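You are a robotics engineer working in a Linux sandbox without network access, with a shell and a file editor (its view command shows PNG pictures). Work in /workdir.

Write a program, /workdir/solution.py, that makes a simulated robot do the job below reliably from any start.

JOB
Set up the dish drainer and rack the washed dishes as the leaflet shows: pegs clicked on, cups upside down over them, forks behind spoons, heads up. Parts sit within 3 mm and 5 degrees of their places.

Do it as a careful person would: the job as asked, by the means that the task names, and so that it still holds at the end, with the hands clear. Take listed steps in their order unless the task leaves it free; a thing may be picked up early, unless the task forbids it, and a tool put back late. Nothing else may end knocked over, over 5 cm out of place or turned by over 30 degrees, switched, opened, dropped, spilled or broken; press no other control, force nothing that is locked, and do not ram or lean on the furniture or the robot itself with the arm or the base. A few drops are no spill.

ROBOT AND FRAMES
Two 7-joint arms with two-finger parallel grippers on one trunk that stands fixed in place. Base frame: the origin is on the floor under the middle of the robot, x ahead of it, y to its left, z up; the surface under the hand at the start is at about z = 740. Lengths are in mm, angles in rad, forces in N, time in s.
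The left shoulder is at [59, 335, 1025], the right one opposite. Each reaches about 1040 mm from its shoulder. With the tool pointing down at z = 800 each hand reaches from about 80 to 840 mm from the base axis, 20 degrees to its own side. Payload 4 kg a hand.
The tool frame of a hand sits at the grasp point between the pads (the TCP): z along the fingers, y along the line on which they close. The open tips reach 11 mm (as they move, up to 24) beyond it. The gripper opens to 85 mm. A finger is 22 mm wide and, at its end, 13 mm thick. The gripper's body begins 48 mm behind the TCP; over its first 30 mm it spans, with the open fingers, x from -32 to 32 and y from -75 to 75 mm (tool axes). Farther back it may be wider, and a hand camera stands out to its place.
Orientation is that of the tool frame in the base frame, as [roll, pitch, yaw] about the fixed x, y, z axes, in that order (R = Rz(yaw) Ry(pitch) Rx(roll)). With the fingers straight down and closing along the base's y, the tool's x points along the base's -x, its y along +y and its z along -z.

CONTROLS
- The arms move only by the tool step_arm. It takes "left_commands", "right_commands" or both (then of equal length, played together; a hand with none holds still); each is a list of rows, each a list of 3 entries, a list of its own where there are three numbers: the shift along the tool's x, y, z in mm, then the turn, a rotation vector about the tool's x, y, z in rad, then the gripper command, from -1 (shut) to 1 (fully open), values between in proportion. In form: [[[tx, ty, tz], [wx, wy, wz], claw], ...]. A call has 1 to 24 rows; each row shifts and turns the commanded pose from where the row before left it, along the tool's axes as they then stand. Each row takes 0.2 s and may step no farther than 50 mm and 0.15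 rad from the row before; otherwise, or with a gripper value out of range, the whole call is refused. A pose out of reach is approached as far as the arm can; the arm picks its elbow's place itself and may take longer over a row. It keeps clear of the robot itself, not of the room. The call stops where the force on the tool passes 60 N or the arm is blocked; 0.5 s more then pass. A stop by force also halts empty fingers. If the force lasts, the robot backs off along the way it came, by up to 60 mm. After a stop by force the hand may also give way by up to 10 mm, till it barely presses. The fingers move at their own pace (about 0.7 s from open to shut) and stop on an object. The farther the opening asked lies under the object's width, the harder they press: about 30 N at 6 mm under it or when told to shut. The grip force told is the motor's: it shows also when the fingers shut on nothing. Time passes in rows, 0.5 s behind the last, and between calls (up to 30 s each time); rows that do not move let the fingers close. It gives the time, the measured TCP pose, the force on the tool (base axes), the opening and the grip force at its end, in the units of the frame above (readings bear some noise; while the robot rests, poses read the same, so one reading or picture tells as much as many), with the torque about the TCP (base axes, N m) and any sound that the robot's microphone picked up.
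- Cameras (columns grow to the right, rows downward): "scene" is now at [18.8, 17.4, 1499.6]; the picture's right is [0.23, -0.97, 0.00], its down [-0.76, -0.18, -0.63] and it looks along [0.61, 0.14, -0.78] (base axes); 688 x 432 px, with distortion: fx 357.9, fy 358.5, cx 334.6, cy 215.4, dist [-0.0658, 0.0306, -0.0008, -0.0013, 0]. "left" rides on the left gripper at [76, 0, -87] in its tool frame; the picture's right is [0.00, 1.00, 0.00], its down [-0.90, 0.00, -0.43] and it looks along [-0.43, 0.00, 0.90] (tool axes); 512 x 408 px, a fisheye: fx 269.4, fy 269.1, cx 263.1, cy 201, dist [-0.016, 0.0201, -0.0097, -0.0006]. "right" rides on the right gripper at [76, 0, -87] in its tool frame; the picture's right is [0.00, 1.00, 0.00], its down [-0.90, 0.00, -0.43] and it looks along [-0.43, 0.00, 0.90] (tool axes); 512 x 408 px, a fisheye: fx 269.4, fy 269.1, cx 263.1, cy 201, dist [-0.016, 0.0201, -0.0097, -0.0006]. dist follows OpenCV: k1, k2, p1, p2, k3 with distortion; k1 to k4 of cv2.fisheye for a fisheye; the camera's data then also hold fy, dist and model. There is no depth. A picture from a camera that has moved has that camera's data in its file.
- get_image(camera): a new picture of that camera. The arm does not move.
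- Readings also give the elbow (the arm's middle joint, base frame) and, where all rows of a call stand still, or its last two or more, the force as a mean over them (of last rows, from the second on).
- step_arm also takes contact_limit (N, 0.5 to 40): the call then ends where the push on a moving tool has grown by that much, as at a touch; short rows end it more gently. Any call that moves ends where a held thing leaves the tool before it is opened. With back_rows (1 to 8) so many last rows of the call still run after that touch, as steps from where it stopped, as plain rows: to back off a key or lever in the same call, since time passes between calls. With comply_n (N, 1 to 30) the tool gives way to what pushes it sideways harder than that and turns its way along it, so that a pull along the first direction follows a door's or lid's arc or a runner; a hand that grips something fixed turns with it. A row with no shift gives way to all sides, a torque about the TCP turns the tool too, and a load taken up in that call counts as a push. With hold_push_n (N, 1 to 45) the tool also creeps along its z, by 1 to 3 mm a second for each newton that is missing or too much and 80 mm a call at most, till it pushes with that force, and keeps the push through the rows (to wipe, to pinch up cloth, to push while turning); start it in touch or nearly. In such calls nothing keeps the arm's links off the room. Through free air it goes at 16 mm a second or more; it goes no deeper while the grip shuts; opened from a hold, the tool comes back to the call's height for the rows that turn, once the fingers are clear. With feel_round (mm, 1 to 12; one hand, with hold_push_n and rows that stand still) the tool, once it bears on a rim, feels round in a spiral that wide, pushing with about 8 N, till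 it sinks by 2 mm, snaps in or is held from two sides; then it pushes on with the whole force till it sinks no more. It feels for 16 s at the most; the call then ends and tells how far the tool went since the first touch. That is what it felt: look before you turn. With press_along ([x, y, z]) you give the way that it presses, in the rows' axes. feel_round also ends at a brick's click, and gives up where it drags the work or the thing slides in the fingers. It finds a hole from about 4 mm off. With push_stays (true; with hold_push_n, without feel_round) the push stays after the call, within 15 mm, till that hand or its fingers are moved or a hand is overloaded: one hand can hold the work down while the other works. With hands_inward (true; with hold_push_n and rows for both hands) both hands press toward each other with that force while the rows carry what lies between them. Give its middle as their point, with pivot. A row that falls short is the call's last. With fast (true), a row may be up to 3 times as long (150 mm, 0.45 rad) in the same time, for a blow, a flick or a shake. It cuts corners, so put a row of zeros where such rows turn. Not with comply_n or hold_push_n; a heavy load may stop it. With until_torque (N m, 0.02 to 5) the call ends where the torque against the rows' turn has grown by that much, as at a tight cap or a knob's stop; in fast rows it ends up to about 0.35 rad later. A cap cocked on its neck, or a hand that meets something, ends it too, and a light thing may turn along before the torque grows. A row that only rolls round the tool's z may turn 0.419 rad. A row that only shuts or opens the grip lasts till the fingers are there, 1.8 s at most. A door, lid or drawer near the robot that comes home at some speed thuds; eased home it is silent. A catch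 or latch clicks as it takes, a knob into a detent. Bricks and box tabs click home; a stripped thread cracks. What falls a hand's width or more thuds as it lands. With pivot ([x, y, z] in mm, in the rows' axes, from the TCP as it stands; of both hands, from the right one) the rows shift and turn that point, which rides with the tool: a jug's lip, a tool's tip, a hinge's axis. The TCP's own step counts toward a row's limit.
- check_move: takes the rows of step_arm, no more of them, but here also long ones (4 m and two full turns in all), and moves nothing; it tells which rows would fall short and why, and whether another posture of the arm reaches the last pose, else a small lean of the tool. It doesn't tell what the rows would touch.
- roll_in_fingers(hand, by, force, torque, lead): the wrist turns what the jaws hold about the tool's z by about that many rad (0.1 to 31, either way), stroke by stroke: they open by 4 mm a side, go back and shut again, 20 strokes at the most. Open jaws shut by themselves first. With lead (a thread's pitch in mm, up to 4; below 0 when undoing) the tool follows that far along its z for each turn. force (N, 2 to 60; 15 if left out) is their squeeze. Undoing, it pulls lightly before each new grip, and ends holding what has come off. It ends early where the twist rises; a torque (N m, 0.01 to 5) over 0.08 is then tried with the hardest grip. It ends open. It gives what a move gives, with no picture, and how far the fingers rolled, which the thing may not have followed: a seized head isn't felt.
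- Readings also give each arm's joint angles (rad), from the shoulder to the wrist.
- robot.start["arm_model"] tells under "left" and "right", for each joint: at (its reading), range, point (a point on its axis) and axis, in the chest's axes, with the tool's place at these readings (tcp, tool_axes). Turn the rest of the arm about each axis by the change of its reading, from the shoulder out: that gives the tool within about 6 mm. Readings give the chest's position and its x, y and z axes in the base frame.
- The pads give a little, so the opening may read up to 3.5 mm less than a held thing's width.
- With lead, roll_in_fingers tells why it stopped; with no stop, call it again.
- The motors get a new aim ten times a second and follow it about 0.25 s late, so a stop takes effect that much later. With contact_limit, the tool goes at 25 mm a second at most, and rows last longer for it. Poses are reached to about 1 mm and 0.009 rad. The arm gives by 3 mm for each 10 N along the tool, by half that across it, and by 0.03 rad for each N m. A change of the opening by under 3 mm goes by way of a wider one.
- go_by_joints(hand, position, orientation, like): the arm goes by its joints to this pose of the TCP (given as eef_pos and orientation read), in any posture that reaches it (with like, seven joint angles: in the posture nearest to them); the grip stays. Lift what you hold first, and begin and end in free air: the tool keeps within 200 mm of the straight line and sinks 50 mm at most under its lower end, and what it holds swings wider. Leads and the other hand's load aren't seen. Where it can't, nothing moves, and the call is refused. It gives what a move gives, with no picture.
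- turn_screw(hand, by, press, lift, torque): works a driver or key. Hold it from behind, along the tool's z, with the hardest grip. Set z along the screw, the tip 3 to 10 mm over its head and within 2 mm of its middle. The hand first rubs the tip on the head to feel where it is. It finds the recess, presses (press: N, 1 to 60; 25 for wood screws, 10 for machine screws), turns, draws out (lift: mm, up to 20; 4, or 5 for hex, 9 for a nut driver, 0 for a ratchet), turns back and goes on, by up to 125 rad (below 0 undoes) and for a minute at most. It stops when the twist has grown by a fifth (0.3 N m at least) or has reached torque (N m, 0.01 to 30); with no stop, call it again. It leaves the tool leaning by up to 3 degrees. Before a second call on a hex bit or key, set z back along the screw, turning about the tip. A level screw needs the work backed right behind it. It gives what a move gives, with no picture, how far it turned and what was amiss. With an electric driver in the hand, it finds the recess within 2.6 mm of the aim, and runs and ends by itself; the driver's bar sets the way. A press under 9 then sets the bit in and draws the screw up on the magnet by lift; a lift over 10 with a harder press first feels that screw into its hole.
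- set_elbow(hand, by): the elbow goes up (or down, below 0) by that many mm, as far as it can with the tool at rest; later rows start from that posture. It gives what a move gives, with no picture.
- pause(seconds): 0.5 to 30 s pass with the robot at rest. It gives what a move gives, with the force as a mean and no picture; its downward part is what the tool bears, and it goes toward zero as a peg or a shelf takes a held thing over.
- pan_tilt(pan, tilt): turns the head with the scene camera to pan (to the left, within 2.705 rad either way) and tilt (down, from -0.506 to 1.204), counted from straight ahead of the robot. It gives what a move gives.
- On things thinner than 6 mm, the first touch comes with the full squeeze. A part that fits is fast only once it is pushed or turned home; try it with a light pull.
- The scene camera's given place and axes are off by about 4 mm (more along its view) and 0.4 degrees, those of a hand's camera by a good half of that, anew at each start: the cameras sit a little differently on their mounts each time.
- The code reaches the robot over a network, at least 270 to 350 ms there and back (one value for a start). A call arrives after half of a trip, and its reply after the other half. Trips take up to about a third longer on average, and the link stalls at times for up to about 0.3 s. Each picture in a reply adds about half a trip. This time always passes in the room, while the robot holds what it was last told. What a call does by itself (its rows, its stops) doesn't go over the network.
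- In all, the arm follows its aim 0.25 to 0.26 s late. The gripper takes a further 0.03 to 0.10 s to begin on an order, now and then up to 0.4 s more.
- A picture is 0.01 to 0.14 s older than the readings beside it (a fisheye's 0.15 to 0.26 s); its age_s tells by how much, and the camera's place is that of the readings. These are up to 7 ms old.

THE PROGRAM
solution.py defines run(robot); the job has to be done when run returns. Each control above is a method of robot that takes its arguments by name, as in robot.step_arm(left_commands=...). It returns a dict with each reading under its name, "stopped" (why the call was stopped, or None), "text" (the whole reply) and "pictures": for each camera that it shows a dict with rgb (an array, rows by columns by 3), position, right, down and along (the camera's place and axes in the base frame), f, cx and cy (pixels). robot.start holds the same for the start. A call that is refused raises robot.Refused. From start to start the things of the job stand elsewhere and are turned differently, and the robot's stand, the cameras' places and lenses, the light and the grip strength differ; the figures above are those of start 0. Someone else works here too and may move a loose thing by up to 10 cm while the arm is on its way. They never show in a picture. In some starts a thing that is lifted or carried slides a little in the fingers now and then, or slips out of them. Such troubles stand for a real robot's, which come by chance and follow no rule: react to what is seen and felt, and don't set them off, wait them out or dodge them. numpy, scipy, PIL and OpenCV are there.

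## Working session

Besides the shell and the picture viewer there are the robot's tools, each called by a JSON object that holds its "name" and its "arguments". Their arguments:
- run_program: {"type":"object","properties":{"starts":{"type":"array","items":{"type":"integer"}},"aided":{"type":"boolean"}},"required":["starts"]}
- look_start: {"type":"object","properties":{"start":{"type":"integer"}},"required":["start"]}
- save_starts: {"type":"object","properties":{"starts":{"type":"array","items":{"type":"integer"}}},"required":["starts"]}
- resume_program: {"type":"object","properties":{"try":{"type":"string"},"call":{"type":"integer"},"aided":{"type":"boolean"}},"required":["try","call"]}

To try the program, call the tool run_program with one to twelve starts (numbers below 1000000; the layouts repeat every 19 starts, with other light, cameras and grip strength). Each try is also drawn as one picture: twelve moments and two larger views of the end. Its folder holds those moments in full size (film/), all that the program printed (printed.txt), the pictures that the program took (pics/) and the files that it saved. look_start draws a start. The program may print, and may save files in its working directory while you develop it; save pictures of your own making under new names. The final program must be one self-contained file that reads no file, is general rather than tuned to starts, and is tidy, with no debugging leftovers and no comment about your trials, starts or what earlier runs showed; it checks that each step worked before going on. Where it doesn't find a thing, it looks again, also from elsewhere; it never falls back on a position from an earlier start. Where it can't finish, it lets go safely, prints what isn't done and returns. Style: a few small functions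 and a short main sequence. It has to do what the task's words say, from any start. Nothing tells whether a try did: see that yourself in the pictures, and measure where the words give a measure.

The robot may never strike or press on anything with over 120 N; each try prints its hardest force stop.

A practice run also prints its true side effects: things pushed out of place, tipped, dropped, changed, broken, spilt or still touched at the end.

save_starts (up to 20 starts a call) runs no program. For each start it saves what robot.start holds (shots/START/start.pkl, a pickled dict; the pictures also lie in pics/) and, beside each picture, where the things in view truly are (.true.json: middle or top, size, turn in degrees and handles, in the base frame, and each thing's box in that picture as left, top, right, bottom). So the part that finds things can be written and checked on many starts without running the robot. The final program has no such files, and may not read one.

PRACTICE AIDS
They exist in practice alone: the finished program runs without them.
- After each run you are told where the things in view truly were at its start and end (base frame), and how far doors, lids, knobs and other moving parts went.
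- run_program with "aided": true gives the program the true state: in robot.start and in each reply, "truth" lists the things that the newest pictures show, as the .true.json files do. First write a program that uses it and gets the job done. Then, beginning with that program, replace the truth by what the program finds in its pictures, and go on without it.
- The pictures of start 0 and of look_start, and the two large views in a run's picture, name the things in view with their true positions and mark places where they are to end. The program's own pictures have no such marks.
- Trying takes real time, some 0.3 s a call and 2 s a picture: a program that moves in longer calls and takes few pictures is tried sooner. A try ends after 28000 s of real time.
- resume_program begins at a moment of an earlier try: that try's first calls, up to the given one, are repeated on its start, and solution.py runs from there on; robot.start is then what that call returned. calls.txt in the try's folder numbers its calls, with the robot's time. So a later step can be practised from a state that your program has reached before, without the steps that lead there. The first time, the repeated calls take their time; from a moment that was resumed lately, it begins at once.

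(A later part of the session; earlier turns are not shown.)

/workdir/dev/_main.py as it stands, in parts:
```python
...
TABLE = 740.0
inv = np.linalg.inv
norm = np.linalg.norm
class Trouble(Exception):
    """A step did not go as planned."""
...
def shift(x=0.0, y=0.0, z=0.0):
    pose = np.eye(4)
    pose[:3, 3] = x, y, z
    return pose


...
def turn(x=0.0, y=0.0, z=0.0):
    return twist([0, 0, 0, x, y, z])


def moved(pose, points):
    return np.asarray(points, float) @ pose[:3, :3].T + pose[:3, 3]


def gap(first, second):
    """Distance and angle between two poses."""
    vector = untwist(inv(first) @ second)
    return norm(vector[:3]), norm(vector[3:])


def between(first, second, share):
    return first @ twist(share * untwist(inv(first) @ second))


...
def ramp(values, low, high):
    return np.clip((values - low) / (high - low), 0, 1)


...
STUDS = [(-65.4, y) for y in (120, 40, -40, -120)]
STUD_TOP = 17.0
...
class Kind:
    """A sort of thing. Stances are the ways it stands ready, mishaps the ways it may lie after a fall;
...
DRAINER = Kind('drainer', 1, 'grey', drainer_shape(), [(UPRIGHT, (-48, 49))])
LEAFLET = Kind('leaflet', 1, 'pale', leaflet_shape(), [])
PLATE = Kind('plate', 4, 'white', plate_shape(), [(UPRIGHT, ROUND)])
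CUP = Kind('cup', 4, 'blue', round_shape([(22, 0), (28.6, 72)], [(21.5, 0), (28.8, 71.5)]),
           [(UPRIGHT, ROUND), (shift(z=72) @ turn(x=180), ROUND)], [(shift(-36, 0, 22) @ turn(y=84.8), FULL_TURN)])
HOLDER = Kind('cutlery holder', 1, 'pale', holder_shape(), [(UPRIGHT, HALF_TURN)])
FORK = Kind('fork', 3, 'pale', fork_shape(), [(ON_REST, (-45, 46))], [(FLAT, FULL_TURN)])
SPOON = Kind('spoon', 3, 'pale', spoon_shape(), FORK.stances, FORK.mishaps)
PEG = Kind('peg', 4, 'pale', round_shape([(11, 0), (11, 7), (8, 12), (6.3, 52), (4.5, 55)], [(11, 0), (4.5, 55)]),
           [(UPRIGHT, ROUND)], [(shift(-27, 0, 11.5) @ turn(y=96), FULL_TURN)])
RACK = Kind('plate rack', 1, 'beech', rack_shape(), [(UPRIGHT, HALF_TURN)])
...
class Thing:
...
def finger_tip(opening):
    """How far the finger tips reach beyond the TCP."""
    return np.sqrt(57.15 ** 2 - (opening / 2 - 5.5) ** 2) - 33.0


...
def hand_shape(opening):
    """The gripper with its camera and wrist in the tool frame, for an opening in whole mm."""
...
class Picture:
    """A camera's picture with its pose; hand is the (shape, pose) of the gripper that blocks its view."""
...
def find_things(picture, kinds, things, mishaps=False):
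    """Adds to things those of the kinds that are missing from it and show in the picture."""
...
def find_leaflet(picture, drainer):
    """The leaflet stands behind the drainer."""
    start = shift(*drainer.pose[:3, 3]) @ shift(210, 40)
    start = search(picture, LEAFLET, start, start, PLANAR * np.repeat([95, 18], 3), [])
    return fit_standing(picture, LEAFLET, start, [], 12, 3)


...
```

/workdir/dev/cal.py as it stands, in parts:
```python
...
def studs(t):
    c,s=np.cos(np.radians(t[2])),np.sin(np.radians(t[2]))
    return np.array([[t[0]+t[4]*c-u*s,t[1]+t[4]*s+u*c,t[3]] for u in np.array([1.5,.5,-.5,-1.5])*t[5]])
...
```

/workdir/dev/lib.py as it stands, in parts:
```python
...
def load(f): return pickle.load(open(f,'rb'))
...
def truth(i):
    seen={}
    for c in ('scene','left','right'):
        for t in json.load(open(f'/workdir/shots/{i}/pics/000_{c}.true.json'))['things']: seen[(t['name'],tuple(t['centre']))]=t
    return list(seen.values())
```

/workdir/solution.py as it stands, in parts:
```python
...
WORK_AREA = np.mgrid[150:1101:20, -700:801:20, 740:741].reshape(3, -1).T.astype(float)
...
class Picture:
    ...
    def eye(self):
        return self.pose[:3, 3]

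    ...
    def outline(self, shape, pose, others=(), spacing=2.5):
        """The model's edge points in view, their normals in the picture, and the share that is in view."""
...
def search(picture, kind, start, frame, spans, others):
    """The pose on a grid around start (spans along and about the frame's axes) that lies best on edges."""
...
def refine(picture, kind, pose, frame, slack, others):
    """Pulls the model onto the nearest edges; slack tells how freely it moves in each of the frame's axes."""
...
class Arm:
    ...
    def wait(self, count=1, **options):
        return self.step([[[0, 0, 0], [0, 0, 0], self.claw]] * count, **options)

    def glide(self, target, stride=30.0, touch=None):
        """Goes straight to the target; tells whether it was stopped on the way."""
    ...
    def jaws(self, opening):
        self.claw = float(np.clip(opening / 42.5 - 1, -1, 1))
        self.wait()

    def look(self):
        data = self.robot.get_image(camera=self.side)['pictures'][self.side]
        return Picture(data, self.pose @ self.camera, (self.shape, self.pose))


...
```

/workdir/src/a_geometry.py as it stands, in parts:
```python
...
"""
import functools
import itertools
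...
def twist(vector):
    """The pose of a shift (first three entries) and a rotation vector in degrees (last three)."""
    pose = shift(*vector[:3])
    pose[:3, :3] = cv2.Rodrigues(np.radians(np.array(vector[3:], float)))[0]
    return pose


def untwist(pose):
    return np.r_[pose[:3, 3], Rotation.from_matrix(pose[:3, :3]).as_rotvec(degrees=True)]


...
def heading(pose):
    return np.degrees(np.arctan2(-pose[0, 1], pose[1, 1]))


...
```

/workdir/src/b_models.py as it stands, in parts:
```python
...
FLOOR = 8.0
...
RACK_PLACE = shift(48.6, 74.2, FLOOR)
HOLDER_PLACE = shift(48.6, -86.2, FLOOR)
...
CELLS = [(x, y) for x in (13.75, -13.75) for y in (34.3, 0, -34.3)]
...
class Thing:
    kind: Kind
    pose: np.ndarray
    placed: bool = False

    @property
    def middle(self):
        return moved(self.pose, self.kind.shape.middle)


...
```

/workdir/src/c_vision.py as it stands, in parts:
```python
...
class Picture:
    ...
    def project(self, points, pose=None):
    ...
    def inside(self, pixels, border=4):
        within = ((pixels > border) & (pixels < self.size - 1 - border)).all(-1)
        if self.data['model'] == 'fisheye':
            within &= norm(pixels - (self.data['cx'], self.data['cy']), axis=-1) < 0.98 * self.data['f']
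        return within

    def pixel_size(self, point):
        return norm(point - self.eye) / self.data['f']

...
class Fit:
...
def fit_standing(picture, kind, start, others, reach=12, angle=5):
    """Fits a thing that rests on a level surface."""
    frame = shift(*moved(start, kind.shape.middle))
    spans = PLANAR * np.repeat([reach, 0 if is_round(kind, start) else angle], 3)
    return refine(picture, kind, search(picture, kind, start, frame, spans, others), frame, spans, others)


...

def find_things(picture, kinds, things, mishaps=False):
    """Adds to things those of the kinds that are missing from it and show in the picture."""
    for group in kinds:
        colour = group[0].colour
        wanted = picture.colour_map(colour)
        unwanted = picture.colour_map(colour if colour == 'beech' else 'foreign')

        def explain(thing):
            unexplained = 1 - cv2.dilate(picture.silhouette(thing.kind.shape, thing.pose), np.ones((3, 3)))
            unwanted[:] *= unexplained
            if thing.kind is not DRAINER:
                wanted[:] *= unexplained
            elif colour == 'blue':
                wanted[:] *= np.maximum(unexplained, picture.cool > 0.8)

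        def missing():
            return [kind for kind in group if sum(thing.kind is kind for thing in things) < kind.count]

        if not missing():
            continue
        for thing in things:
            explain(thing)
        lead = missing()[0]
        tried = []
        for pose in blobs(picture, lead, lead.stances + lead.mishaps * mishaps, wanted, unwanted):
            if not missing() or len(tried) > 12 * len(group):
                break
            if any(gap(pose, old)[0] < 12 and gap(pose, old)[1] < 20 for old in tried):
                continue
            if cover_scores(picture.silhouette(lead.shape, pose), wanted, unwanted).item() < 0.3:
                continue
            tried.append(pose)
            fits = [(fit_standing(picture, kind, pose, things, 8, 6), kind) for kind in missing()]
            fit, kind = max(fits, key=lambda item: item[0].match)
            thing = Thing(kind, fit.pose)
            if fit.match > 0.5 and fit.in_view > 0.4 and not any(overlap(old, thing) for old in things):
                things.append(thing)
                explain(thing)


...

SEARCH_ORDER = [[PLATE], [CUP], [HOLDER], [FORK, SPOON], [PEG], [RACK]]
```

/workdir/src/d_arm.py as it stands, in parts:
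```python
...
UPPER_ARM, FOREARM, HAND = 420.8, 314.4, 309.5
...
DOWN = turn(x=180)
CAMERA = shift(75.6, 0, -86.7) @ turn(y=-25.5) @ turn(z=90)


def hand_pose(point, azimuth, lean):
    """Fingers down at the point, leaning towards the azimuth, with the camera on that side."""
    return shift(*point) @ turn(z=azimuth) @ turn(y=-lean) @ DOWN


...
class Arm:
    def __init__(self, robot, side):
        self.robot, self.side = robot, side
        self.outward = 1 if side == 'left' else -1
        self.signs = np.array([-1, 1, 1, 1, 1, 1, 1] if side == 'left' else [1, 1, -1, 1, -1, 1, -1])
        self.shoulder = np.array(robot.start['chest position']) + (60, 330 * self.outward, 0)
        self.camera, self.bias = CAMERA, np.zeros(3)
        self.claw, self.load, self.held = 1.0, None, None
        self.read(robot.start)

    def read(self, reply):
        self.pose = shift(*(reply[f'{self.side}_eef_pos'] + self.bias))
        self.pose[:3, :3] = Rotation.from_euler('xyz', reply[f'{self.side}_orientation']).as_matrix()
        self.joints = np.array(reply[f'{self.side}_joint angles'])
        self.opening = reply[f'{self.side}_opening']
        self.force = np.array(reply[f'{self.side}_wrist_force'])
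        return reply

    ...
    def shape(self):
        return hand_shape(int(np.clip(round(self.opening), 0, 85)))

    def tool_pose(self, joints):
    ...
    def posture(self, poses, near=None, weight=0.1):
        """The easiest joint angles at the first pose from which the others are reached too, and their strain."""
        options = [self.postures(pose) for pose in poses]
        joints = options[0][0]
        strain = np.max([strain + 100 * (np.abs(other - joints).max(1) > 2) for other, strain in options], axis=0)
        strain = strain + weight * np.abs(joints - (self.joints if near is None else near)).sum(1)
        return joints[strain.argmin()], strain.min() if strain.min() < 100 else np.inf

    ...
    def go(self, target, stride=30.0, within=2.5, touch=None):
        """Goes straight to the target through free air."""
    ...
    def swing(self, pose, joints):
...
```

View /workdir/out/a.png

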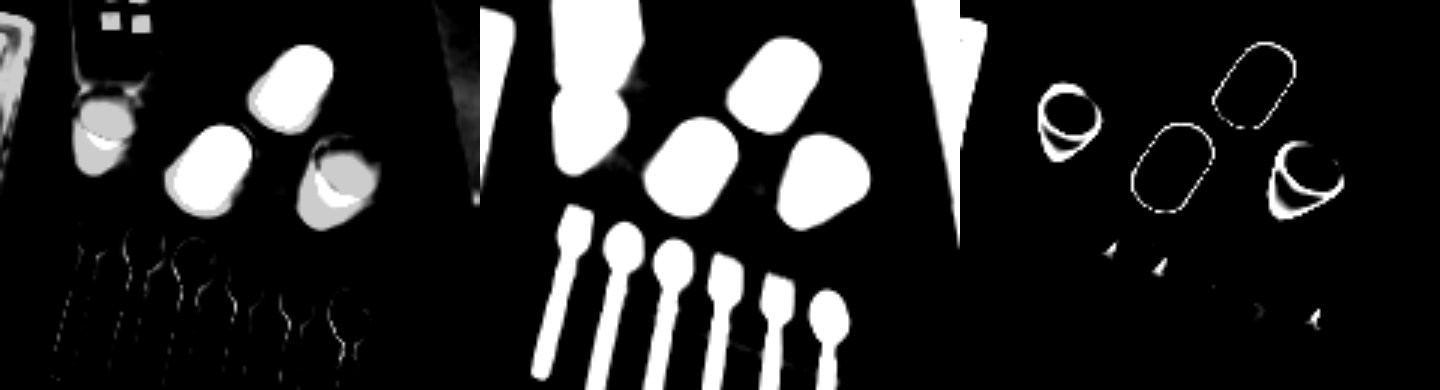

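```bash
cd /workdir && cat > /tmp/t.py <<'EOF'
import sys; sys.path.insert(0,'dev')
from lib import *
import _main
p=Picture(load('runs/006_start2/scene1.pkl')); th=[]
find_things(p,[[DRAINER]],th); th.append(Thing(LEAFLET,find_leaflet(p,th[0]).pose))
f0=_main.fit_standing
def f(pic,kind,pose,*a):
    r=f0(pic,kind,pose,*a); print(kind.name,pose[:3,3],pose[2,2],r.pose[:3,3],round(r.match,2),round(r.in_view,2)); return r
_main.fit_standing=f
find_things(p,[[CUP]],th)
print([ (t['name'],t['centre']) for t in truth(2) if 'cup' in t['name']])
EOF
python /tmp/t.py
```

```text
cup [ 601.01 -307.62  812.  ] -1.0 [ 600.89 -305.88  812.  ] 0.99 1.0
cup [ 493.67 -229.8   812.  ] -1.0 [ 495.1  -229.29  812.  ] 0.98 1.0
cup [ 495.51 -332.83  740.  ] 1.0 [ 497.55 -332.45  740.  ] 0.78 1.0
[('juice cup', [499.0, -127.0, 776.0]), ('juice cup', [492.0, -225.0, 776.0]), ('juice cup', [491.0, -326.0, 776.0]), ('juice cup', [598.0, -302.0, 776.0])]
```

```bash
cd /workdir && python - <<'EOF'
import re
p='src/c_vision.py'; s=open(p).read()
s=s.replace('''SEARCH_ORDER = [[PLATE], [CUP], [HOLDER], [FORK, SPOON], [PEG], [RACK]]

''','''def stud_spot(picture, point):
    """The middle of the bright stud top that shows near the point, or None."""
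    pixel, half = picture.project(point), int(9 / picture.pixel_size(point)) + 2
    for _ in range(2):
        if not picture.inside(pixel, half + 1):
            return None
        u, v = np.mgrid[-half:half + 1, -half:half + 1] + pixel.round().astype(int)[:, None, None]
        patch = picture.data['rgb'][v, u].mean(2)
        floor = np.median(patch)
        if patch.max() < 1.35 * floor:
            return None
        weights = ramp((patch - floor) / (patch.max() - floor), 0.5, 0.8)
        pixel = np.average(u, weights=weights), np.average(v, weights=weights)
        pixel = np.array(pixel)
    return pixel if patch.min() > 0.45 * floor else None


def stud_spots(picture, drainer):
    """Pairs of a stud's top in the drainer's frame and its pixel."""
    pose = fit_standing(picture, DRAINER, drainer.pose, [], 25, 3).pose
    tops = [np.array([x, y, STUD_TOP]) for x, y in STUDS]
    spots = [(top, stud_spot(picture, moved(pose, top))) for top in tops]
    return [(top, pixel) for top, pixel in spots if pixel is not None]


''')
s=s.replace('''        pixel = np.average(u, weights=weights), np.average(v, weights=weights)
        pixel = np.array(pixel)
''','''        pixel = np.array([np.average(u, weights=weights), np.average(v, weights=weights)])
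''')
s=s.replace('''        def missing():
            return [kind for kind in group if sum(thing.kind is kind for thing in things) < kind.count]

        if not missing():
            continue
        for thing in things:
            explain(thing)
        lead = missing()[0]
        tried = []
''','''        if not missing(group, things):
            continue
        for thing in things:
            explain(thing)
        lead, tried = group[0], []
''').replace("if not missing() or len","if not missing(group, things) or len").replace("for kind in missing()]","for kind in group]")
s=s.replace('''def find_things(''','''def missing(group, things):
    return sum(kind.count for kind in group) - sum(thing.kind in group for thing in things)


def find_things(''')
open(p,'w').write(s)

p='src/d_arm.py'; s=open(p).read()
s=s.replace("CAMERA = shift(75.6, 0, -86.7) @ turn(y=-25.5) @ turn(z=90)\n","")
s=s.replace('''        self.camera, self.bias = CAMERA, np.zeros(3)
''','''        self.bias = np.zeros(3)
''').replace('''        self.read(robot.start)
''','''        self.read(robot.start)
        self.camera = inv(self.pose) @ Picture(robot.start['pictures'][side]).pose
''')
open(p,'w').write(s)
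EOF
cat > src/e_plan.py <<'EOF'
# ---------------------------------------------------------------- planning

BACK_OFF = 45.0
OVERHEAD = 90.0


def clearance(bodies, things, limit=40.0):
    """The least distance of the bodies, each a (shape, pose), from the table and the things."""
    points = np.concatenate([moved(pose, shape.skin) for shape, pose in bodies])
    least = min(limit, points[:, 2].min() - TABLE)
    for thing in things:
        near = ((points - thing.middle) ** 2).sum(1) < (thing.kind.shape.radius + max(least, 0)) ** 2
        if near.any():
            least = min(least, thing.kind.shape.distance(moved(inv(thing.pose), points[near]), max(least, 0.1)))
    return least


def bodies_at(arm, pose):
    return [(arm.shape, pose)] + ([(arm.load.kind.shape, pose @ arm.held)] if arm.load else [])


def height_of(bodies):
    return min(moved(pose, shape.corners)[:, 2].min() for shape, pose in bodies) - TABLE


def raised(arm, pose, height, give=None):
    """The pose higher up, and nearer to the shoulder (by give at most) where the arm's reach asks for that."""
    wrist = moved(pose, (0, 0, -HAND)) + (0, 0, height) - arm.shoulder
    spread = norm(wrist[:2])
    inward = np.clip(spread - np.sqrt(max(690 ** 2 - wrist[2] ** 2, 0)), 0, give or 0.7 * max(height - 40, 0))
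    return shift(*-wrist[:2] / spread * inward, height) @ pose


def route(arm, target, joints, things):
    """Free poses over the hand and over the target, between which the arm can swing by its joints."""
    def lift(pose, near, height):
        top = raised(arm, pose, height)
        top_joints, strain = arm.posture([top], near, 3)
        if strain == np.inf or height_of(bodies_at(arm, top)) < OVERHEAD - 1:
            return None
        room = [clearance(bodies_at(arm, between(pose, top, share)), things) for share in (0, 0.1, 0.3, 0.6, 1)]
        return (top, top_joints) if room[-1] > 25 and min(room) > min(room[0], 8) - 2 else None

    def free(first, last):
        shares = np.linspace(0, 1, int(np.abs(last - first).max() / 0.12) + 3)
        for share in shares[1:-1]:
            bodies, margin = bodies_at(arm, arm.tool_pose(first + share * (last - first))), 25 * np.sin(np.pi * share)
            if height_of(bodies) < OVERHEAD - 10 or clearance(bodies, things, 50) < 20 + margin:
                return False
        return True

    heights = range(0, 241, 30)
    rises = [lift(arm.pose, arm.joints, height) for height in heights]
    falls = [lift(target, joints, height) for height in heights]
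    for i, j in sorted(itertools.product(range(len(heights)), repeat=2), key=sum):
        if rises[i] and falls[j] and free(rises[i][1] if i else arm.joints, falls[j][1]):
            return rises[i][0], *falls[j]
    raise Trouble(f'no free way for the {arm.side} arm')


def travel(arm, target, things, near=None):
    """Takes the hand, with what it holds, over the things to the target, in a posture near the given one."""
    things = [thing for thing in things if thing is not arm.load]
    joints, strain = arm.posture([target]) if near is None else arm.posture([target], near, 3)
    if strain == np.inf:
        raise Trouble(f"out of the {arm.side} arm's reach")
    distance, angle = gap(arm.pose, target)
    if distance < 100 and angle < 25 and np.abs(joints - arm.joints).max() < 0.7:
        room = [clearance(bodies_at(arm, between(arm.pose, target, share)), things) for share in np.linspace(0, 1, 7)]
        if min(room) > min(room[0], room[-1], 15) - 1:
            return arm.go(target)
    rise, fall, fall_joints = route(arm, target, joints, things)
    if gap(arm.pose, rise)[0] > 1:
        arm.go(rise, within=6)
    arm.swing(fall, fall_joints)
    if gap(fall, target)[0] > 1:
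        arm.go(target)


@dataclass(eq=False)
class Grasp:
    """The tool's pose on a thing, the thing's width there, and the openings before and after holding it."""
    pose: np.ndarray
    width: float
    opening: float
    release: float
    cost: float = 0.0


def pinch(frame, inset, width, opening, release, cost=0.0):
    """A grasp with the finger tips inset mm beyond the origin of the frame."""
    return Grasp(frame @ shift(z=inset - finger_tip(width)), width, opening, release, cost)


@functools.lru_cache(maxsize=None)
def grasps_of(kind):
    if kind is RACK:
        return [pinch(hand_pose((-32, 0, 58), 0, lean), 14, 69, 82, 78, abs(lean - 20) / 60) for lean in (10, 20, 30, 40)]
    if kind is HOLDER:
        outside = [pinch(hand_pose((0, -lean / 3, 62), 90, lean), 14, 58, 80, 68, abs(lean) / 40)
                   for lean in (-30, -15, 0, 15, 30, 45, 55)]
        dividers = [pinch(hand_pose((-13.75, 0, 78), 0, lean) @ shift(x=11 - 10.5 * np.cos(np.radians(lean))),
                          10.5 * np.sin(np.radians(lean)), 38, 54, 50, 3) for lean in (35, 45)]
        return outside + dividers
    if kind is PEG:
        return [pinch(hand_pose((0, 0, 36), 0, lean), 13, 14.5, 32, 26, abs(lean) / 20) for lean in (0, 15, 30)]
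    if kind is PLATE:
        return [pinch(hand_pose((-57, 0, 18), 0, 52) @ turn(z=side), 8, 4, 16, 12) for side in (90, -90)]
    if kind is CUP:
        base = [pinch(turn(x=180) @ hand_pose((0, 0, -16), 0, lean), 13, 49, 74, 62, abs(lean - 20) / 30)
                for lean in (0, 15, 30, 45)]
        return base + [pinch(hand_pose((0, 0, 58), 0, lean), 12, 57, 78, 74, lean / 30) for lean in (0, 20)]
    return [pinch(hand_pose((-2, 0, 91), 0, lean), 0, 11.4, 28, 18, abs(lean - 70) / 10) for lean in (65, 70, 75)]


def symmetries(kind):
    return [turn(z=angle) for angle in range(0, 360, 15 if kind in (PLATE, CUP, PEG) else 180)]


@dataclass
class Hold:
    """A way to have the hand at a thing: its pose, the joints there and the cost."""
    pose: np.ndarray = None
    joints: np.ndarray = None
    cost: float = np.inf


def best_hold(arm, kind, pose, grip, opening, things, lift=70.0, least=0.5):
    """The easiest way to have the hand at grip on a thing at the pose, in reach and clear, also backed off or raised."""
    options = []
    for tool in [pose @ symmetry @ grip for symmetry in symmetries(kind)]:
        wrist = moved(tool, (0, 0, -HAND))
        if norm(wrist - arm.shoulder) < UPPER_ARM + FOREARM and wrist[2] > TABLE + 90:
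            path = [tool, tool @ shift(z=-BACK_OFF), raised(arm, tool, lift)]
            options.append((Hold(tool, *arm.posture(path, weight=0.02)), path))
    best = Hold()
    for hold, path in sorted(options, key=lambda option: option[0].cost):
        if hold.cost >= best.cost:
            break
        room = 20.0
        for tool in [path[0]] + [between(path[0], end, share) for end in path[1:] for share in (0.3, 0.6, 1)]:
            room = min(room, clearance([(hand_shape(opening), tool)], things, room))
            if room < least:
                break
        else:
            hold.cost += 16 / (room + 2) - 16 / 22
            best = min(best, hold, key=lambda option: option.cost)
    return best


@dataclass
class Plan:
    """An arm takes a thing with a grasp. It sets it down at a stop, or hands it over there, or goes to the goal."""
    cost: float = np.inf
    thing: Thing = None
    arm: Arm = None
    grasp: Grasp = None
    stop: np.ndarray = None
    taker: tuple = None


def hand_as_thing(opening, pose):
    return Thing(Kind('hand', 0, '', hand_shape(round(opening)), []), pose)


def costs_at(ways, kind, pose, things, taking):
    """The cost of each way, an (arm, grasp), to take or to leave a thing at the pose; hopeless ways are left out."""
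    costs = {(arm, grasp): best_hold(arm, kind, pose, grasp.pose, grasp.opening if taking else grasp.release, things).cost
             + grasp.cost / 2 for arm, grasp in ways}
    return dict(sorted(((way, cost) for way, cost in costs.items() if cost < np.inf), key=lambda item: item[1]))


def direct_plan(thing, picks, puts):
    return min([Plan(picks[way] + puts[way], thing, *way) for way in picks if way in puts] + [Plan()],
               key=lambda plan: plan.cost)


def handover_plan(thing, picks, puts, things):
    best = Plan()
    for (giver, first), (taker, second) in itertools.product(list(picks)[:5], list(puts)[:8]):
        cost = picks[giver, first] + puts[taker, second] + 6
        if giver is taker or cost >= best.cost or first.pose[:3, 2] @ second.pose[:3, 2] > -0.5:
            continue
        stop = shift(400, 0, TABLE + 300) @ turn(x=90 * taker.outward * np.sign(second.pose[2, 2]))
        give = best_hold(giver, thing.kind, stop, first.pose, first.release, things, 0)
        if give.cost < np.inf:
            others = things + [hand_as_thing(first.release, give.pose)]
            cost += (give.cost + best_hold(taker, thing.kind, stop, second.pose, second.opening, others, 0).cost) / 3
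            best = min(best, Plan(cost, thing, giver, first, stop, (taker, second)), key=lambda plan: plan.cost)
    return best


def stopover_plan(thing, picks, puts, things, spots):
    """Sets the thing down on a free spot, from where it can be taken to the goal."""
    best, kind = Plan(), thing.kind
    stance = kind.stances[-1][0]
    free = [spot for spot in sorted(spots, key=lambda spot: norm(spot - (520, 0, TABLE)) + norm(spot - thing.middle) / 2)
            if all(other.kind.shape.distance(moved(inv(other.pose), [spot + (0, 0, 10)]), 200) > kind.shape.radius + 10
                   for other in things)]
    for spot in free[:12]:
        for yaw in range(0, 180, 30) if len(symmetries(kind)) == 2 else (0,):
            stop = shift(*spot) @ turn(z=yaw) @ stance
            leave = costs_at(list(picks)[:4], kind, stop, things, False)
            take = costs_at(list(puts)[:4], kind, stop, things, True) if leave else {}
            if take:
                first, second = direct_plan(thing, picks, leave), direct_plan(thing, take, puts)
                plan = Plan(first.cost + second.cost + 3, thing, first.arm, first.grasp, stop)
                best = min(best, plan, key=lambda option: option.cost)
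        if best.cost < np.inf:
            break
    return best


def plan_for(arms, candidates, goal, things, spots):
    """The easiest way to get one of the candidates to the goal."""
    kind = candidates[0].kind
    ways = list(itertools.product(arms, grasps_of(kind)))
    puts = costs_at(ways, kind, goal, [thing for thing in things if thing not in candidates], False)
    starts = [(thing, costs_at(ways, kind, thing.pose, others, True), others)
              for thing in candidates for others in [[other for other in things if other is not thing]]]
    plans = [direct_plan(thing, picks, puts) for thing, picks, _ in starts]
    if min(plan.cost for plan in plans) > 9:
        plans += [handover_plan(thing, picks, puts, others) for thing, picks, others in starts]
    if min(plan.cost for plan in plans) > 14:
        plans += [stopover_plan(thing, picks, puts, others, spots) for thing, picks, others in starts]
    best = min(plans, key=lambda plan: plan.cost)
    if best.cost == np.inf:
        raise Trouble(f'no way to get a {kind.name} to its place')
    return best


EOF
cat > /tmp/t.py <<'EOF'
import sys; sys.path.insert(0,'dev')
from lib import *
print(len(hand_shape(40).skin))
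for l in (35,45):
    g=grasps_of(HOLDER)[-2 if l==35 else -1]
    print(moved(g.pose,[(x,0,finger_tip(38)-z) for x in (-11,11) for z in (0,20)]))
EOF
python /tmp/t.py
```

```text
3955
[[-17.34  -0.    68.13]
 [-28.81   0.    84.52]
 [  0.68  -0.    80.75]
 [-10.79   0.    97.13]]
[[-13.75  -0.    67.5 ]
 [-27.89   0.    81.64]
 [  1.81  -0.    83.06]
 [-12.34   0.    97.2 ]]
```

```bash
cd /workdir && cat > src/f_scene.py <<'EOF'
# ---------------------------------------------------------------- keeping track of the things

GROUPS = [[PLATE], [CUP], [HOLDER], [FORK, SPOON], [PEG], [RACK]]
HEAD_VIEWS = [(0.1, 0.82), (0.45, 0.85), (-0.35, 0.85), (0.1, 0.6), (0.1, 1.1)]


class Scene:
    """The robot and what it knows of the things on the table."""

    def __init__(self, robot):
        self.robot = robot
        self.arms = [Arm(robot, side) for side in ('left', 'right')]
        self.things, self.spots = [], []
        self.head_error = np.eye(4)

    def the(self, kind):
        return next((thing for thing in self.things if thing.kind is kind), None)

    def others(self, *these):
        return [thing for thing in self.things if thing not in these]

    def loose(self):
        return [thing for thing in self.things if not thing.placed and thing not in [arm.load for arm in self.arms]]

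    def head_picture(self, pan, tilt):
        self.robot.pan_tilt(pan=pan, tilt=tilt)
        data = self.robot.get_image(camera='scene')['pictures']['scene']
        return Picture(data, Picture(data).pose @ self.head_error)


def park(scene, *arms):
    for arm in arms:
        pose = hand_pose((200, 560 * arm.outward, TABLE + 340), 45 * arm.outward, 0)
        if gap(arm.pose, pose)[0] > 30:
            travel(arm, pose, scene.things)


def view_of(arm, point, azimuth, lean, distance):
    """A tool pose from which the hand's camera looks at the point; the azimuth counts from the shoulder's view."""
    x, y, _ = point - arm.shoulder
    pose = hand_pose(point, np.degrees(np.arctan2(y, x)) + azimuth, lean)
    return raised(arm, shift(*point - moved(pose @ arm.camera, (0, 0, distance))) @ pose, 0, 150)


def find_drainer(scene):
    for pan, tilt in HEAD_VIEWS:
        picture = scene.head_picture(pan, tilt)
        find_things(picture, [[DRAINER]], scene.things)
        if scene.things:
            drainer = scene.the(DRAINER)
            scene.things.append(Thing(LEAFLET, find_leaflet(picture, drainer).pose, placed=True))
            drainer.placed = True
            return picture
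    raise Trouble('the drainer is nowhere to be seen')


def calibrate(scene, head_picture):
    """Finds how the cameras sit and where the drainer stands, from pictures of its studs."""
    drainer, sightings = scene.the(DRAINER), []
    for number, arm in enumerate(scene.arms):
        for azimuth, lean, distance in ((70, 25, 240), (0, 50, 230), (0, 25, 330), (-70, 25, 240)):
            view = view_of(arm, moved(drainer.pose, (STUDS[0][0], 0, STUD_TOP)), azimuth * arm.outward, lean, distance)
            travel(arm, view, scene.things)
            picture = arm.look()
            sightings += [(number, picture, *spot) for spot in stud_spots(picture, drainer)]
        park(scene, arm)

    def misses(x):
        stand, errors = drainer.pose @ twist([x[0], x[1], 0, 0, 0, x[2]]), x[3:].reshape(2, 9)
        pixels = [picture.project(moved(stand, top), shift(*errors[number, 6:]) @ picture.pose @ twist(errors[number, :6]))
                  - pixel for number, picture, top, pixel in sightings]
        return np.r_[np.ravel(pixels), (0.25 * errors / np.repeat([4, 0.4, 1.5], 3)).ravel()]

    result = least_squares(misses, np.zeros(21), loss='soft_l1', f_scale=0.4)
    if len(sightings) < 16 or np.median(np.abs(result.fun)) > 0.6:
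        raise Trouble('the studs do not show clearly')
    drainer.pose = drainer.pose @ twist([*result.x[:2], 0, 0, 0, result.x[2]])
    for arm, error in zip(scene.arms, result.x[3:].reshape(2, 9)):
        arm.camera, arm.bias, arm.pose = arm.camera @ twist(error[:6]), error[6:], shift(*error[6:]) @ arm.pose
    seen = fit_standing(head_picture, DRAINER, drainer.pose, [], 25, 2).pose
    slack = np.array([4, 4, 10, 0.4, 0.4, 0.4])
    start = refine(head_picture, DRAINER, seen, head_picture.pose, slack, []).pose
    scene.head_error = inv(head_picture.pose) @ drainer.pose @ inv(start) @ head_picture.pose
    return result


def review(scene, picture, things):
    """Fits the things anew where the picture shows them well, and forgets those that are gone."""
    for thing in things:
        group = next(group for group in GROUPS if thing.kind in group)
        others, grain = scene.others(thing), picture.pixel_size(thing.middle)
        if picture.outline(thing.kind.shape, thing.pose, others)[2] < 0.55:
            continue
        fits = [(fit_standing(picture, kind, thing.pose, others, 14, 8), kind) for kind in group]
        fit, kind = max(fits, key=lambda item: item[0].match)
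        if fit.match < 0.5:
            scene.things.remove(thing)
        elif grain < 1.5 * thing.grain or gap(thing.pose, fit.pose)[0] > 4 * grain:
            thing.kind, thing.pose, thing.grain = kind, fit.pose, grain


def survey(scene):
    """Looks from one place after another till all things are found."""
    def pictures():
        park(scene, *scene.arms)
        for pan, tilt in HEAD_VIEWS:
            yield scene.head_picture(pan, tilt)
        for arm in scene.arms:
            for x, y in ((-100, 100), (100, 150), (100, 400), (-150, 400)):
                with contextlib.suppress(Trouble):
                    point = moved(scene.the(DRAINER).pose, (x, y * arm.outward, 0))
                    travel(arm, view_of(arm, point, 0, 35, 400), scene.things)
                    yield arm.look()
            park(scene, arm)

    for picture in pictures():
        review(scene, picture, scene.loose())
        for mishaps in (False, False, True):
            find_things(picture, GROUPS, scene.things, mishaps)
        if not any(missing(group, scene.things) for group in GROUPS):
            return


def table_spots(things):
    """Places among the things, which are surely on the table."""
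    hull = ConvexHull([thing.middle[:2] for thing in things]).equations
    return [spot for spot in WORK_AREA if (spot[:2] % 40 < 20).all() and (hull @ (*spot[:2], 1)).max() < -50]


EOF
cat > src/g_job.py <<'EOF'
# ---------------------------------------------------------------- handling

@dataclass
class Step:
    """Things of a kind go to places on their host; way_in leads there as offsets (to the left, up)."""
    kind: Kind
    host: Kind
    places: list
    way_in: list


STEPS = [
    Step(RACK, DRAINER, [RACK_PLACE], [(0, 25), (0, 8)]),
    Step(HOLDER, DRAINER, [HOLDER_PLACE], [(0, 35), (0, 19)]),
    Step(PEG, DRAINER, [shift(x, y, FLOOR) for x, y in STUDS], [(0, 30), (0, 12)]),
    Step(PLATE, RACK, [shift(0, y + 12, 71.6) @ turn(x=90) for y in (48, 16, -16, -48)], [(5, 80), (5, 46), (0, 36)]),
    Step(FORK, HOLDER, [shift(x, y, 3) for x, y in CELLS[:3]], [(0, 90), (0, 60), (0, 10)]),
    Step(SPOON, HOLDER, [shift(x, y, 3) for x, y in CELLS[3:]], [(0, 90), (0, 60), (0, 10)]),
    Step(CUP, DRAINER, [shift(x, y, FLOOR + 72) @ turn(x=180) for x, y in STUDS[::-1]], [(0, 70), (0, 8)]),
]


def nearest_like(kind, pose, goal):
    """Of the poses in which the thing looks the same, the one nearest to the goal."""
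    if len(symmetries(kind)) > 2:
        return pose @ turn(z=heading(inv(pose) @ goal))
    return min((pose @ symmetry for symmetry in symmetries(kind)), key=lambda option: gap(option, goal)[1])


def hold_for(scene, arm, thing, pose, grip, opening):
    hold = best_hold(arm, thing.kind, pose, grip, opening, scene.others(thing))
    if hold.cost == np.inf:
        raise Trouble(f'no room for the {arm.side} hand at the {thing.kind.name}')
    return hold


def inspect(scene, arm, thing):
    """Looks at the thing and its neighbours; they must still be there, and be what they seemed."""
    kind, count, picture = thing.kind, len(scene.things), arm.look()
    near = [other for other in scene.loose() if norm(other.middle - thing.middle) < 170]
    review(scene, picture, sorted(near, key=lambda other: norm(other.middle - thing.middle)))
    if len(scene.things) < count:
        find_things(picture, GROUPS, scene.things)
    if len(scene.things) < count or thing not in scene.things or thing.kind is not kind:
        raise Trouble(f'things have changed round the {kind.name}')


def close_on(arm, thing, grasp):
    """Shuts the fingers, which bring the thing to their middle and square to themselves."""
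    slide = untwist(inv(arm.pose) @ nearest_like(thing.kind, thing.pose, arm.pose @ inv(grasp.pose)) @ grasp.pose)
    arm.jaws(0)
    if not grasp.width - 5 < arm.opening < grasp.width + 4 or arm.opening < 0.3:
        raise Trouble(f'the fingers missed the {thing.kind.name}')
    arm.load, arm.held = thing, twist(slide * (1, 0, 1, 0, 1, 0)) @ inv(grasp.pose)


def take(scene, arm, thing, grasp):
    hold = hold_for(scene, arm, thing, thing.pose, grasp.pose, grasp.opening)
    arm.jaws(grasp.opening)
    ready = hold.pose @ shift(z=-BACK_OFF)
    travel(arm, raised(arm, ready, max(OVERHEAD - height_of([(arm.shape, ready)]), 0)), scene.things, hold.joints)
    inspect(scene, arm, thing)
    hold = hold_for(scene, arm, thing, thing.pose, grasp.pose, grasp.opening)
    travel(arm, hold.pose @ shift(z=-BACK_OFF), scene.things, hold.joints)
    inspect(scene, arm, thing)
    target = nearest_like(thing.kind, thing.pose, hold.pose @ inv(grasp.pose)) @ grasp.pose
    arm.go(target @ shift(z=-25), within=1)
    arm.go(target, within=1, touch=8)
    close_on(arm, thing, grasp)
    arm.go(shift(z=30) @ arm.pose)


def check_load(scene, arm, picture):
    """Finds how the thing sits in the fingers now."""
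    thing, others = arm.load, scene.others(arm.load)
    start = search(picture, thing.kind, arm.pose @ arm.held, arm.pose, np.array([6, 0, 6, 0, 6, 0]), others)
    fit = refine(picture, thing.kind, start, arm.pose, np.array([3, 0.5, 3, 1, 3, 1]), others)
    return fit


def seat(arm, target, kind):
    """Lowers the thing till it stands; a peg is pressed till it clicks."""
    arm.glide(shift(z=-3) @ target, touch=5)
    if kind is PEG or (kind in (RACK, HOLDER) and arm.pose[2, 3] > target[2, 3] + 2.5):
        arm.wait(3, hold_push_n=20 if kind is PEG else 8, feel_round=4, press_along=(-arm.pose[2, :3]).tolist())


def let_go(arm, grasp):
    thing = arm.load
    thing.pose, arm.load = arm.pose @ arm.held, None
    arm.jaws(grasp.release)
    arm.go(arm.pose @ shift(z=-BACK_OFF), stride=15)


def put(scene, arm, grasp, goal, way_in):
    thing = arm.load
    hold = hold_for(scene, arm, thing, goal, inv(arm.held), grasp.release)
    goal = hold.pose @ arm.held
    left = scene.the(DRAINER).pose[:3, 1]
    path = [shift(*left * aside + (0, 0, up)) @ goal for aside, up in way_in]
    travel(arm, path[0] @ inv(arm.held), scene.things, hold.joints)
    check_load(scene, arm, arm.look())
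    for pose in path[1:]:
        arm.go(pose @ inv(arm.held), within=0.7, touch=8)
    seat(arm, goal @ inv(arm.held), thing.kind)
    let_go(arm, grasp)
    return arm.look()


def hand_over(scene, giver, first, taker, second, stop):
    thing = giver.load
    give = best_hold(giver, thing.kind, stop, inv(giver.held), first.release, scene.others(thing), 0)
    travel(giver, give.pose, scene.things, give.joints)
    check_load(scene, giver, giver.look())
    thing.pose = giver.pose @ giver.held
    things = scene.things + [hand_as_thing(first.release, giver.pose)]
    hold = best_hold(taker, thing.kind, thing.pose, second.pose, second.opening, scene.others(thing) + things[-1:], 0)
    taker.jaws(second.opening)
    travel(taker, hold.pose @ shift(z=-90), things, hold.joints)
    taker.look()
    taker.go(hold.pose @ shift(z=-35), within=1)
    taker.go(hold.pose, within=1, touch=8)
    close_on(taker, thing, second)
    let_go(giver, first)
    giver.go(giver.pose @ shift(z=-50))
    park(scene, giver)


def fill(scene, step, place):
    goal = scene.the(step.host).pose @ place
    while True:
        candidates = [thing for thing in scene.loose() if thing.kind is step.kind]
        plan = plan_for(scene.arms, candidates, goal, scene.things, scene.spots)
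        thing, arm, grasp = plan.thing, plan.arm, plan.grasp
        park(scene, *[other for other in scene.arms if other is not arm])
        take(scene, arm, thing, grasp)
        if plan.taker:
            hand_over(scene, arm, grasp, *plan.taker, plan.stop)
            arm, grasp = plan.taker
        elif plan.stop is not None:
            put(scene, arm, grasp, plan.stop, [(0, 25), (0, 8)])
            thing.pose = plan.stop
            continue
        put(scene, arm, grasp, goal, step.way_in)
        thing.pose, thing.placed = goal, True
        return


def prepare(scene):
    park(scene, *scene.arms)
    calibrate(scene, find_drainer(scene))
    survey(scene)
    scene.spots = table_spots(scene.things)


def run(robot):
    scene = Scene(robot)
    prepare(scene)
    for step in STEPS:
        for place in step.places:
            fill(scene, step, place)
    park(scene, *scene.arms)
EOF
sed -i 's/^import functools/import contextlib\nimport functools/' src/a_geometry.py
sed -i 's/^    placed: bool = False/    placed: bool = False\n    grain: float = np.inf/' src/b_models.py
cat > dev/tail.py <<'EOF'


# ================= development tail
import pickle as _pk, time as _time, base64 as _b64, traceback as _tb
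np.set_printoptions(suppress=True, precision=1, linewidth=200)
_KINDS = {k.name: k for k in (DRAINER, LEAFLET, PLATE, CUP, HOLDER, FORK, SPOON, PEG, RACK)}
_S = {'calls': 0, 'time': 0.0, 'scene': None, 'pic': 0}
def _log(*a): print(f"[{_S['calls']} {_S['time']:.0f}s]", *a)
class _Proxy:
    def __init__(s, r): s.r = r; s.start = r.start; s.Refused = r.Refused
    def __getattr__(s, name):
        def call(**k):
            rep = getattr(s.r, name)(**k); _S['calls'] += 1; _S['time'] = rep.get('time_s', _S['time'])
            extra = {a: (np.round(b, 2) if a == 'press_along' else b) for a, b in k.items() if 'commands' not in a} if name == 'step_arm' else {}
            extra_text = [l for l in rep['text'].split('\n') if any(w in l.lower() for w in ('sound', 'click', 'thud', 'felt', 'feel', 'sank', 'slid', 'heard'))]
            if rep.get('stopped') or extra_text or 'hold_push_n' in extra: _log('   ~', name, extra, rep.get('stopped'), extra_text)
            if 'hold_push_n' in extra and _VERBOSE: print(rep['text'])
            return rep
        return call
def _state(sc):
    return dict(things=[(t.kind.name, t.pose, t.placed, t.grain) for t in sc.things], spots=sc.spots, head=sc.head_error,
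                arms=[(a.camera, a.bias, a.claw, sc.things.index(a.load) if a.load in sc.things else None, a.held) for a in sc.arms], calls=_S['calls'])
def _restore(sc, st):
    sc.things = [Thing(_KINDS[n], *r) for n, *r in st['things']]; sc.spots = st['spots']; sc.head_error = st['head']; _S['calls'] = st['calls']
    for a, (a.camera, a.bias, a.claw, i, a.held) in zip(sc.arms, st['arms']):
        a.load = None if i is None else sc.things[i]; a.read(sc.robot.start)
def _keep(pic, side, arm=None):
    _S['pic'] += 1
    import sys
    d = dict(pic.data); d['rgb'] = cv2.imencode('.png', d['rgb'])[1]
    _pk.dump(dict(data=d, pose=pic.pose, side=side, tool=arm and arm.pose, opening=arm and arm.opening, state=_state(_S['scene']),
                  where=[sys._getframe(i).f_code.co_name for i in (2, 3, 4)]), open(f"p{_S['calls']:04d}.pkl", 'wb'))
    return pic
_look = Arm.look
Arm.look = lambda s: _keep(_look(s), s.side, s)
_head = Scene.head_picture
Scene.head_picture = lambda s, *a: _keep(_head(s, *a), 'scene')
def _wrap(name, before=None, after=None):
    f = globals()[name]
    def g(*a, **k):
        b = before and before(*a, **k); t = _time.time()
        r = f(*a, **k)
        after and after(r, b, _time.time() - t, *a, **k)
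        return r
    globals()[name] = g
def _desc(t): return f"{t.kind.name}@{t.middle.round()}"
_wrap('calibrate', None, lambda r, b, t, sc, p: _log('calib', len(r.fun), round(np.sqrt(np.mean(r.fun[:-18] ** 2)), 2), r.x[:3], r.x[3:12].round(2), r.x[12:].round(2), untwist(sc.head_error), 'tray', sc.things[0].pose[:2, 3], round(heading(sc.things[0].pose), 2)))
_wrap('survey', None, lambda r, b, t, sc: _log('survey', len(sc.things), f'{t:.0f}s'))
_wrap('plan_for', None, lambda r, b, t, *a: _log('PLAN', _desc(r.thing), r.arm.side, 'grasp', grasps_of(r.thing.kind).index(r.grasp), f'cost {r.cost:.1f}', 'stop' * (r.stop is not None), r.taker and grasps_of(r.thing.kind).index(r.taker[1]), f'{t:.0f}s'))
_wrap('review', lambda sc, p, th: [(t, t.kind, t.pose) for t in th], lambda r, b, t, sc, p, th: _log('  review', *[f"{k.name[:5]}:" + ('GONE' if x not in sc.things else '-' if x.pose is q else f'{gap(q, x.pose)[0]:.1f}' + '!' * (x.kind is not k)) for x, k, q in b]))
_wrap('close_on', None, lambda r, b, t, arm, th, g: _log('  closed', round(arm.opening, 1), 'of', g.width, 'slide', untwist(arm.held @ g.pose), 'F', arm.force))
_wrap('check_load', lambda sc, arm, p: arm.held, lambda r, b, t, sc, arm, p: _log('  load', untwist(inv(arm.pose) @ r.pose @ inv(b)), f'match {r.match:.2f} view {r.in_view:.2f} open {arm.opening:.1f}'))
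_wrap('seat', lambda arm, tg, k: arm.pose[:3, 3] - tg[:3, 3], lambda r, b, t, arm, tg, k: _log('  seat from', b, 'to', arm.pose[:3, 3] - tg[:3, 3], f'{gap(arm.pose, tg)[1]:.1f}deg F', arm.force))
def _checkpoint(sc): _pk.dump(_state(sc), open(f"ck{_S['calls']:04d}.pkl", 'wb')); _log('checkpoint', f"real {_time.time() - _T0:.0f}s")
_wrap('fill', lambda sc, *a: _checkpoint(sc))
_T0 = _time.time()
def run(robot):
    sc = _S['scene'] = Scene(_Proxy(robot))
    try:
        if _RESUME: _restore(sc, _pk.loads(_b64.b64decode(_RESUME)))
        else: prepare(sc)
        n = 0
        for step in STEPS:
            for place in step.places:
                if any(t.placed and t.kind is step.kind and norm(t.pose[:3, 3] - (sc.the(step.host).pose @ place)[:3, 3]) < 10 for t in sc.things): continue
                if n < _COUNT and step.kind.name not in _SKIP: fill(sc, step, place); n += 1
        _checkpoint(sc)
        park(sc, *sc.arms)
    except Exception:
        print(_tb.format_exc()[-900:])
EOF
cat > dev/build.py <<'EOF'
import sys,glob,base64,argparse
a=argparse.ArgumentParser(); a.add_argument('--final',action='store_true'); a.add_argument('--ck'); a.add_argument('--n',type=int,default=99); a.add_argument('--skip',default=''); a.add_argument('-v',action='store_true'); a.add_argument('--tail',default='dev/tail.py')
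a=a.parse_args()
s=''.join(open(f).read() for f in sorted(glob.glob('/workdir/src/[a-y]_*.py')))
if not a.final:
    s+=open(a.tail).read()+f"\n_RESUME={base64.b64encode(open(a.ck,'rb').read()) if a.ck else None!r}\n_COUNT={a.n}\n_SKIP={a.skip.split(',')!r}\n_VERBOSE={a.v}\n"
open('/workdir/solution.py','w').write(s); compile(s,'solution.py','exec')
EOF
python dev/build.py --n 3 -v
```

```text
(no output)
```

{"name": "run_program", "arguments": {"starts": [2]}}

```text
start 2: the program ran to its end; ended at 31 s after 6 calls; force stops 0; side effects: none; picture: runs/007_start2/film.png
truly, at the start (base frame, mm): dish drainer middle [536.0, 111.0, 752.0], turned -95.0 degrees; plate rack middle [336.0, 222.0, 778.0], turned -97.0 degrees; small plate middle [386.0, 446.0, 752.0], turned 175.0 degrees; small plate middle [427.0, 624.0, 752.0], turned 71.0 degrees; small plate middle [589.0, 395.0, 752.0], turned -34.0 degrees; small plate middle [714.0, 592.0, 752.0], turned -120.0 degrees; juice cup middle [499.0, -127.0, 776.0], turned -90.0 degrees; juice cup middle [492.0, -225.0, 776.0], turned -86.0 degrees; juice cup middle [491.0, -326.0, 776.0], turned -96.0 degrees; juice cup middle [598.0, -302.0, 776.0], turned -86.0 degrees; cutlery holder middle [632.0, -132.0, 779.0], turned 7.0 degrees; fork middle [362.0, -125.0, 758.0], turned 82.0 degrees; fork middle [344.0, -250.0, 758.0], turned 82.0 degrees; fork middle [338.0, -291.0, 758.0], turned 82.0 degrees; spoon middle [356.0, -167.0, 758.0], turned 82.0 degrees; spoon middle [350.0, -208.0, 758.0], turned 82.0 degrees
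truly, at the end (base frame, mm): dish drainer middle [536.0, 111.0, 752.0], turned -95.0 degrees; plate rack middle [336.0, 222.0, 778.0], turned -97.0 degrees; small plate middle [386.0, 446.0, 752.0], turned 175.0 degrees; small plate middle [427.0, 624.0, 752.0], turned 71.0 degrees; small plate middle [589.0, 395.0, 752.0], turned -34.0 degrees; small plate middle [714.0, 592.0, 752.0], turned -120.0 degrees; juice cup middle [499.0, -127.0, 776.0], turned -90.0 degrees; juice cup middle [492.0, -225.0, 776.0], turned -86.0 degrees; juice cup middle [491.0, -326.0, 776.0], turned -96.0 degrees; juice cup middle [598.0, -302.0, 776.0], turned -86.0 degrees; cutlery holder middle [632.0, -132.0, 779.0], turned 7.0 degrees; fork middle [362.0, -125.0, 758.0], turned 82.0 degrees; fork middle [344.0, -250.0, 758.0], turned 82.0 degrees; fork middle [338.0, -291.0, 758.0], turned 82.0 degrees; spoon middle [356.0, -167.0, 758.0], turned 82.0 degrees; spoon middle [350.0, -208.0, 758.0], turned 82.0 degrees
Traceback (most recent call last):
  File "solution.py", line 1343, in run
    else: prepare(sc)
          ~~~~~~~^^^^
  File "solution.py", line 1271, in prepare
    calibrate(scene, find_drainer(scene))
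    ~~~~~~~~~^^^^^^^^^^^^^^^^^^^^^^^^^^^^
  File "solution.py", line 1324, in g
    r = f(*a, **k)
  File "solution.py", line 1054, in calibrate
    travel(arm, view, scene.things)
    ~~~~~~^^^^^^^^^^^^^^^^^^^^^^^^^
  File "solution.py", line 826, in travel
    raise Trouble(f"out of the {arm.side} arm's reach")
<run_path>.Trouble: out of the left arm's reach
```

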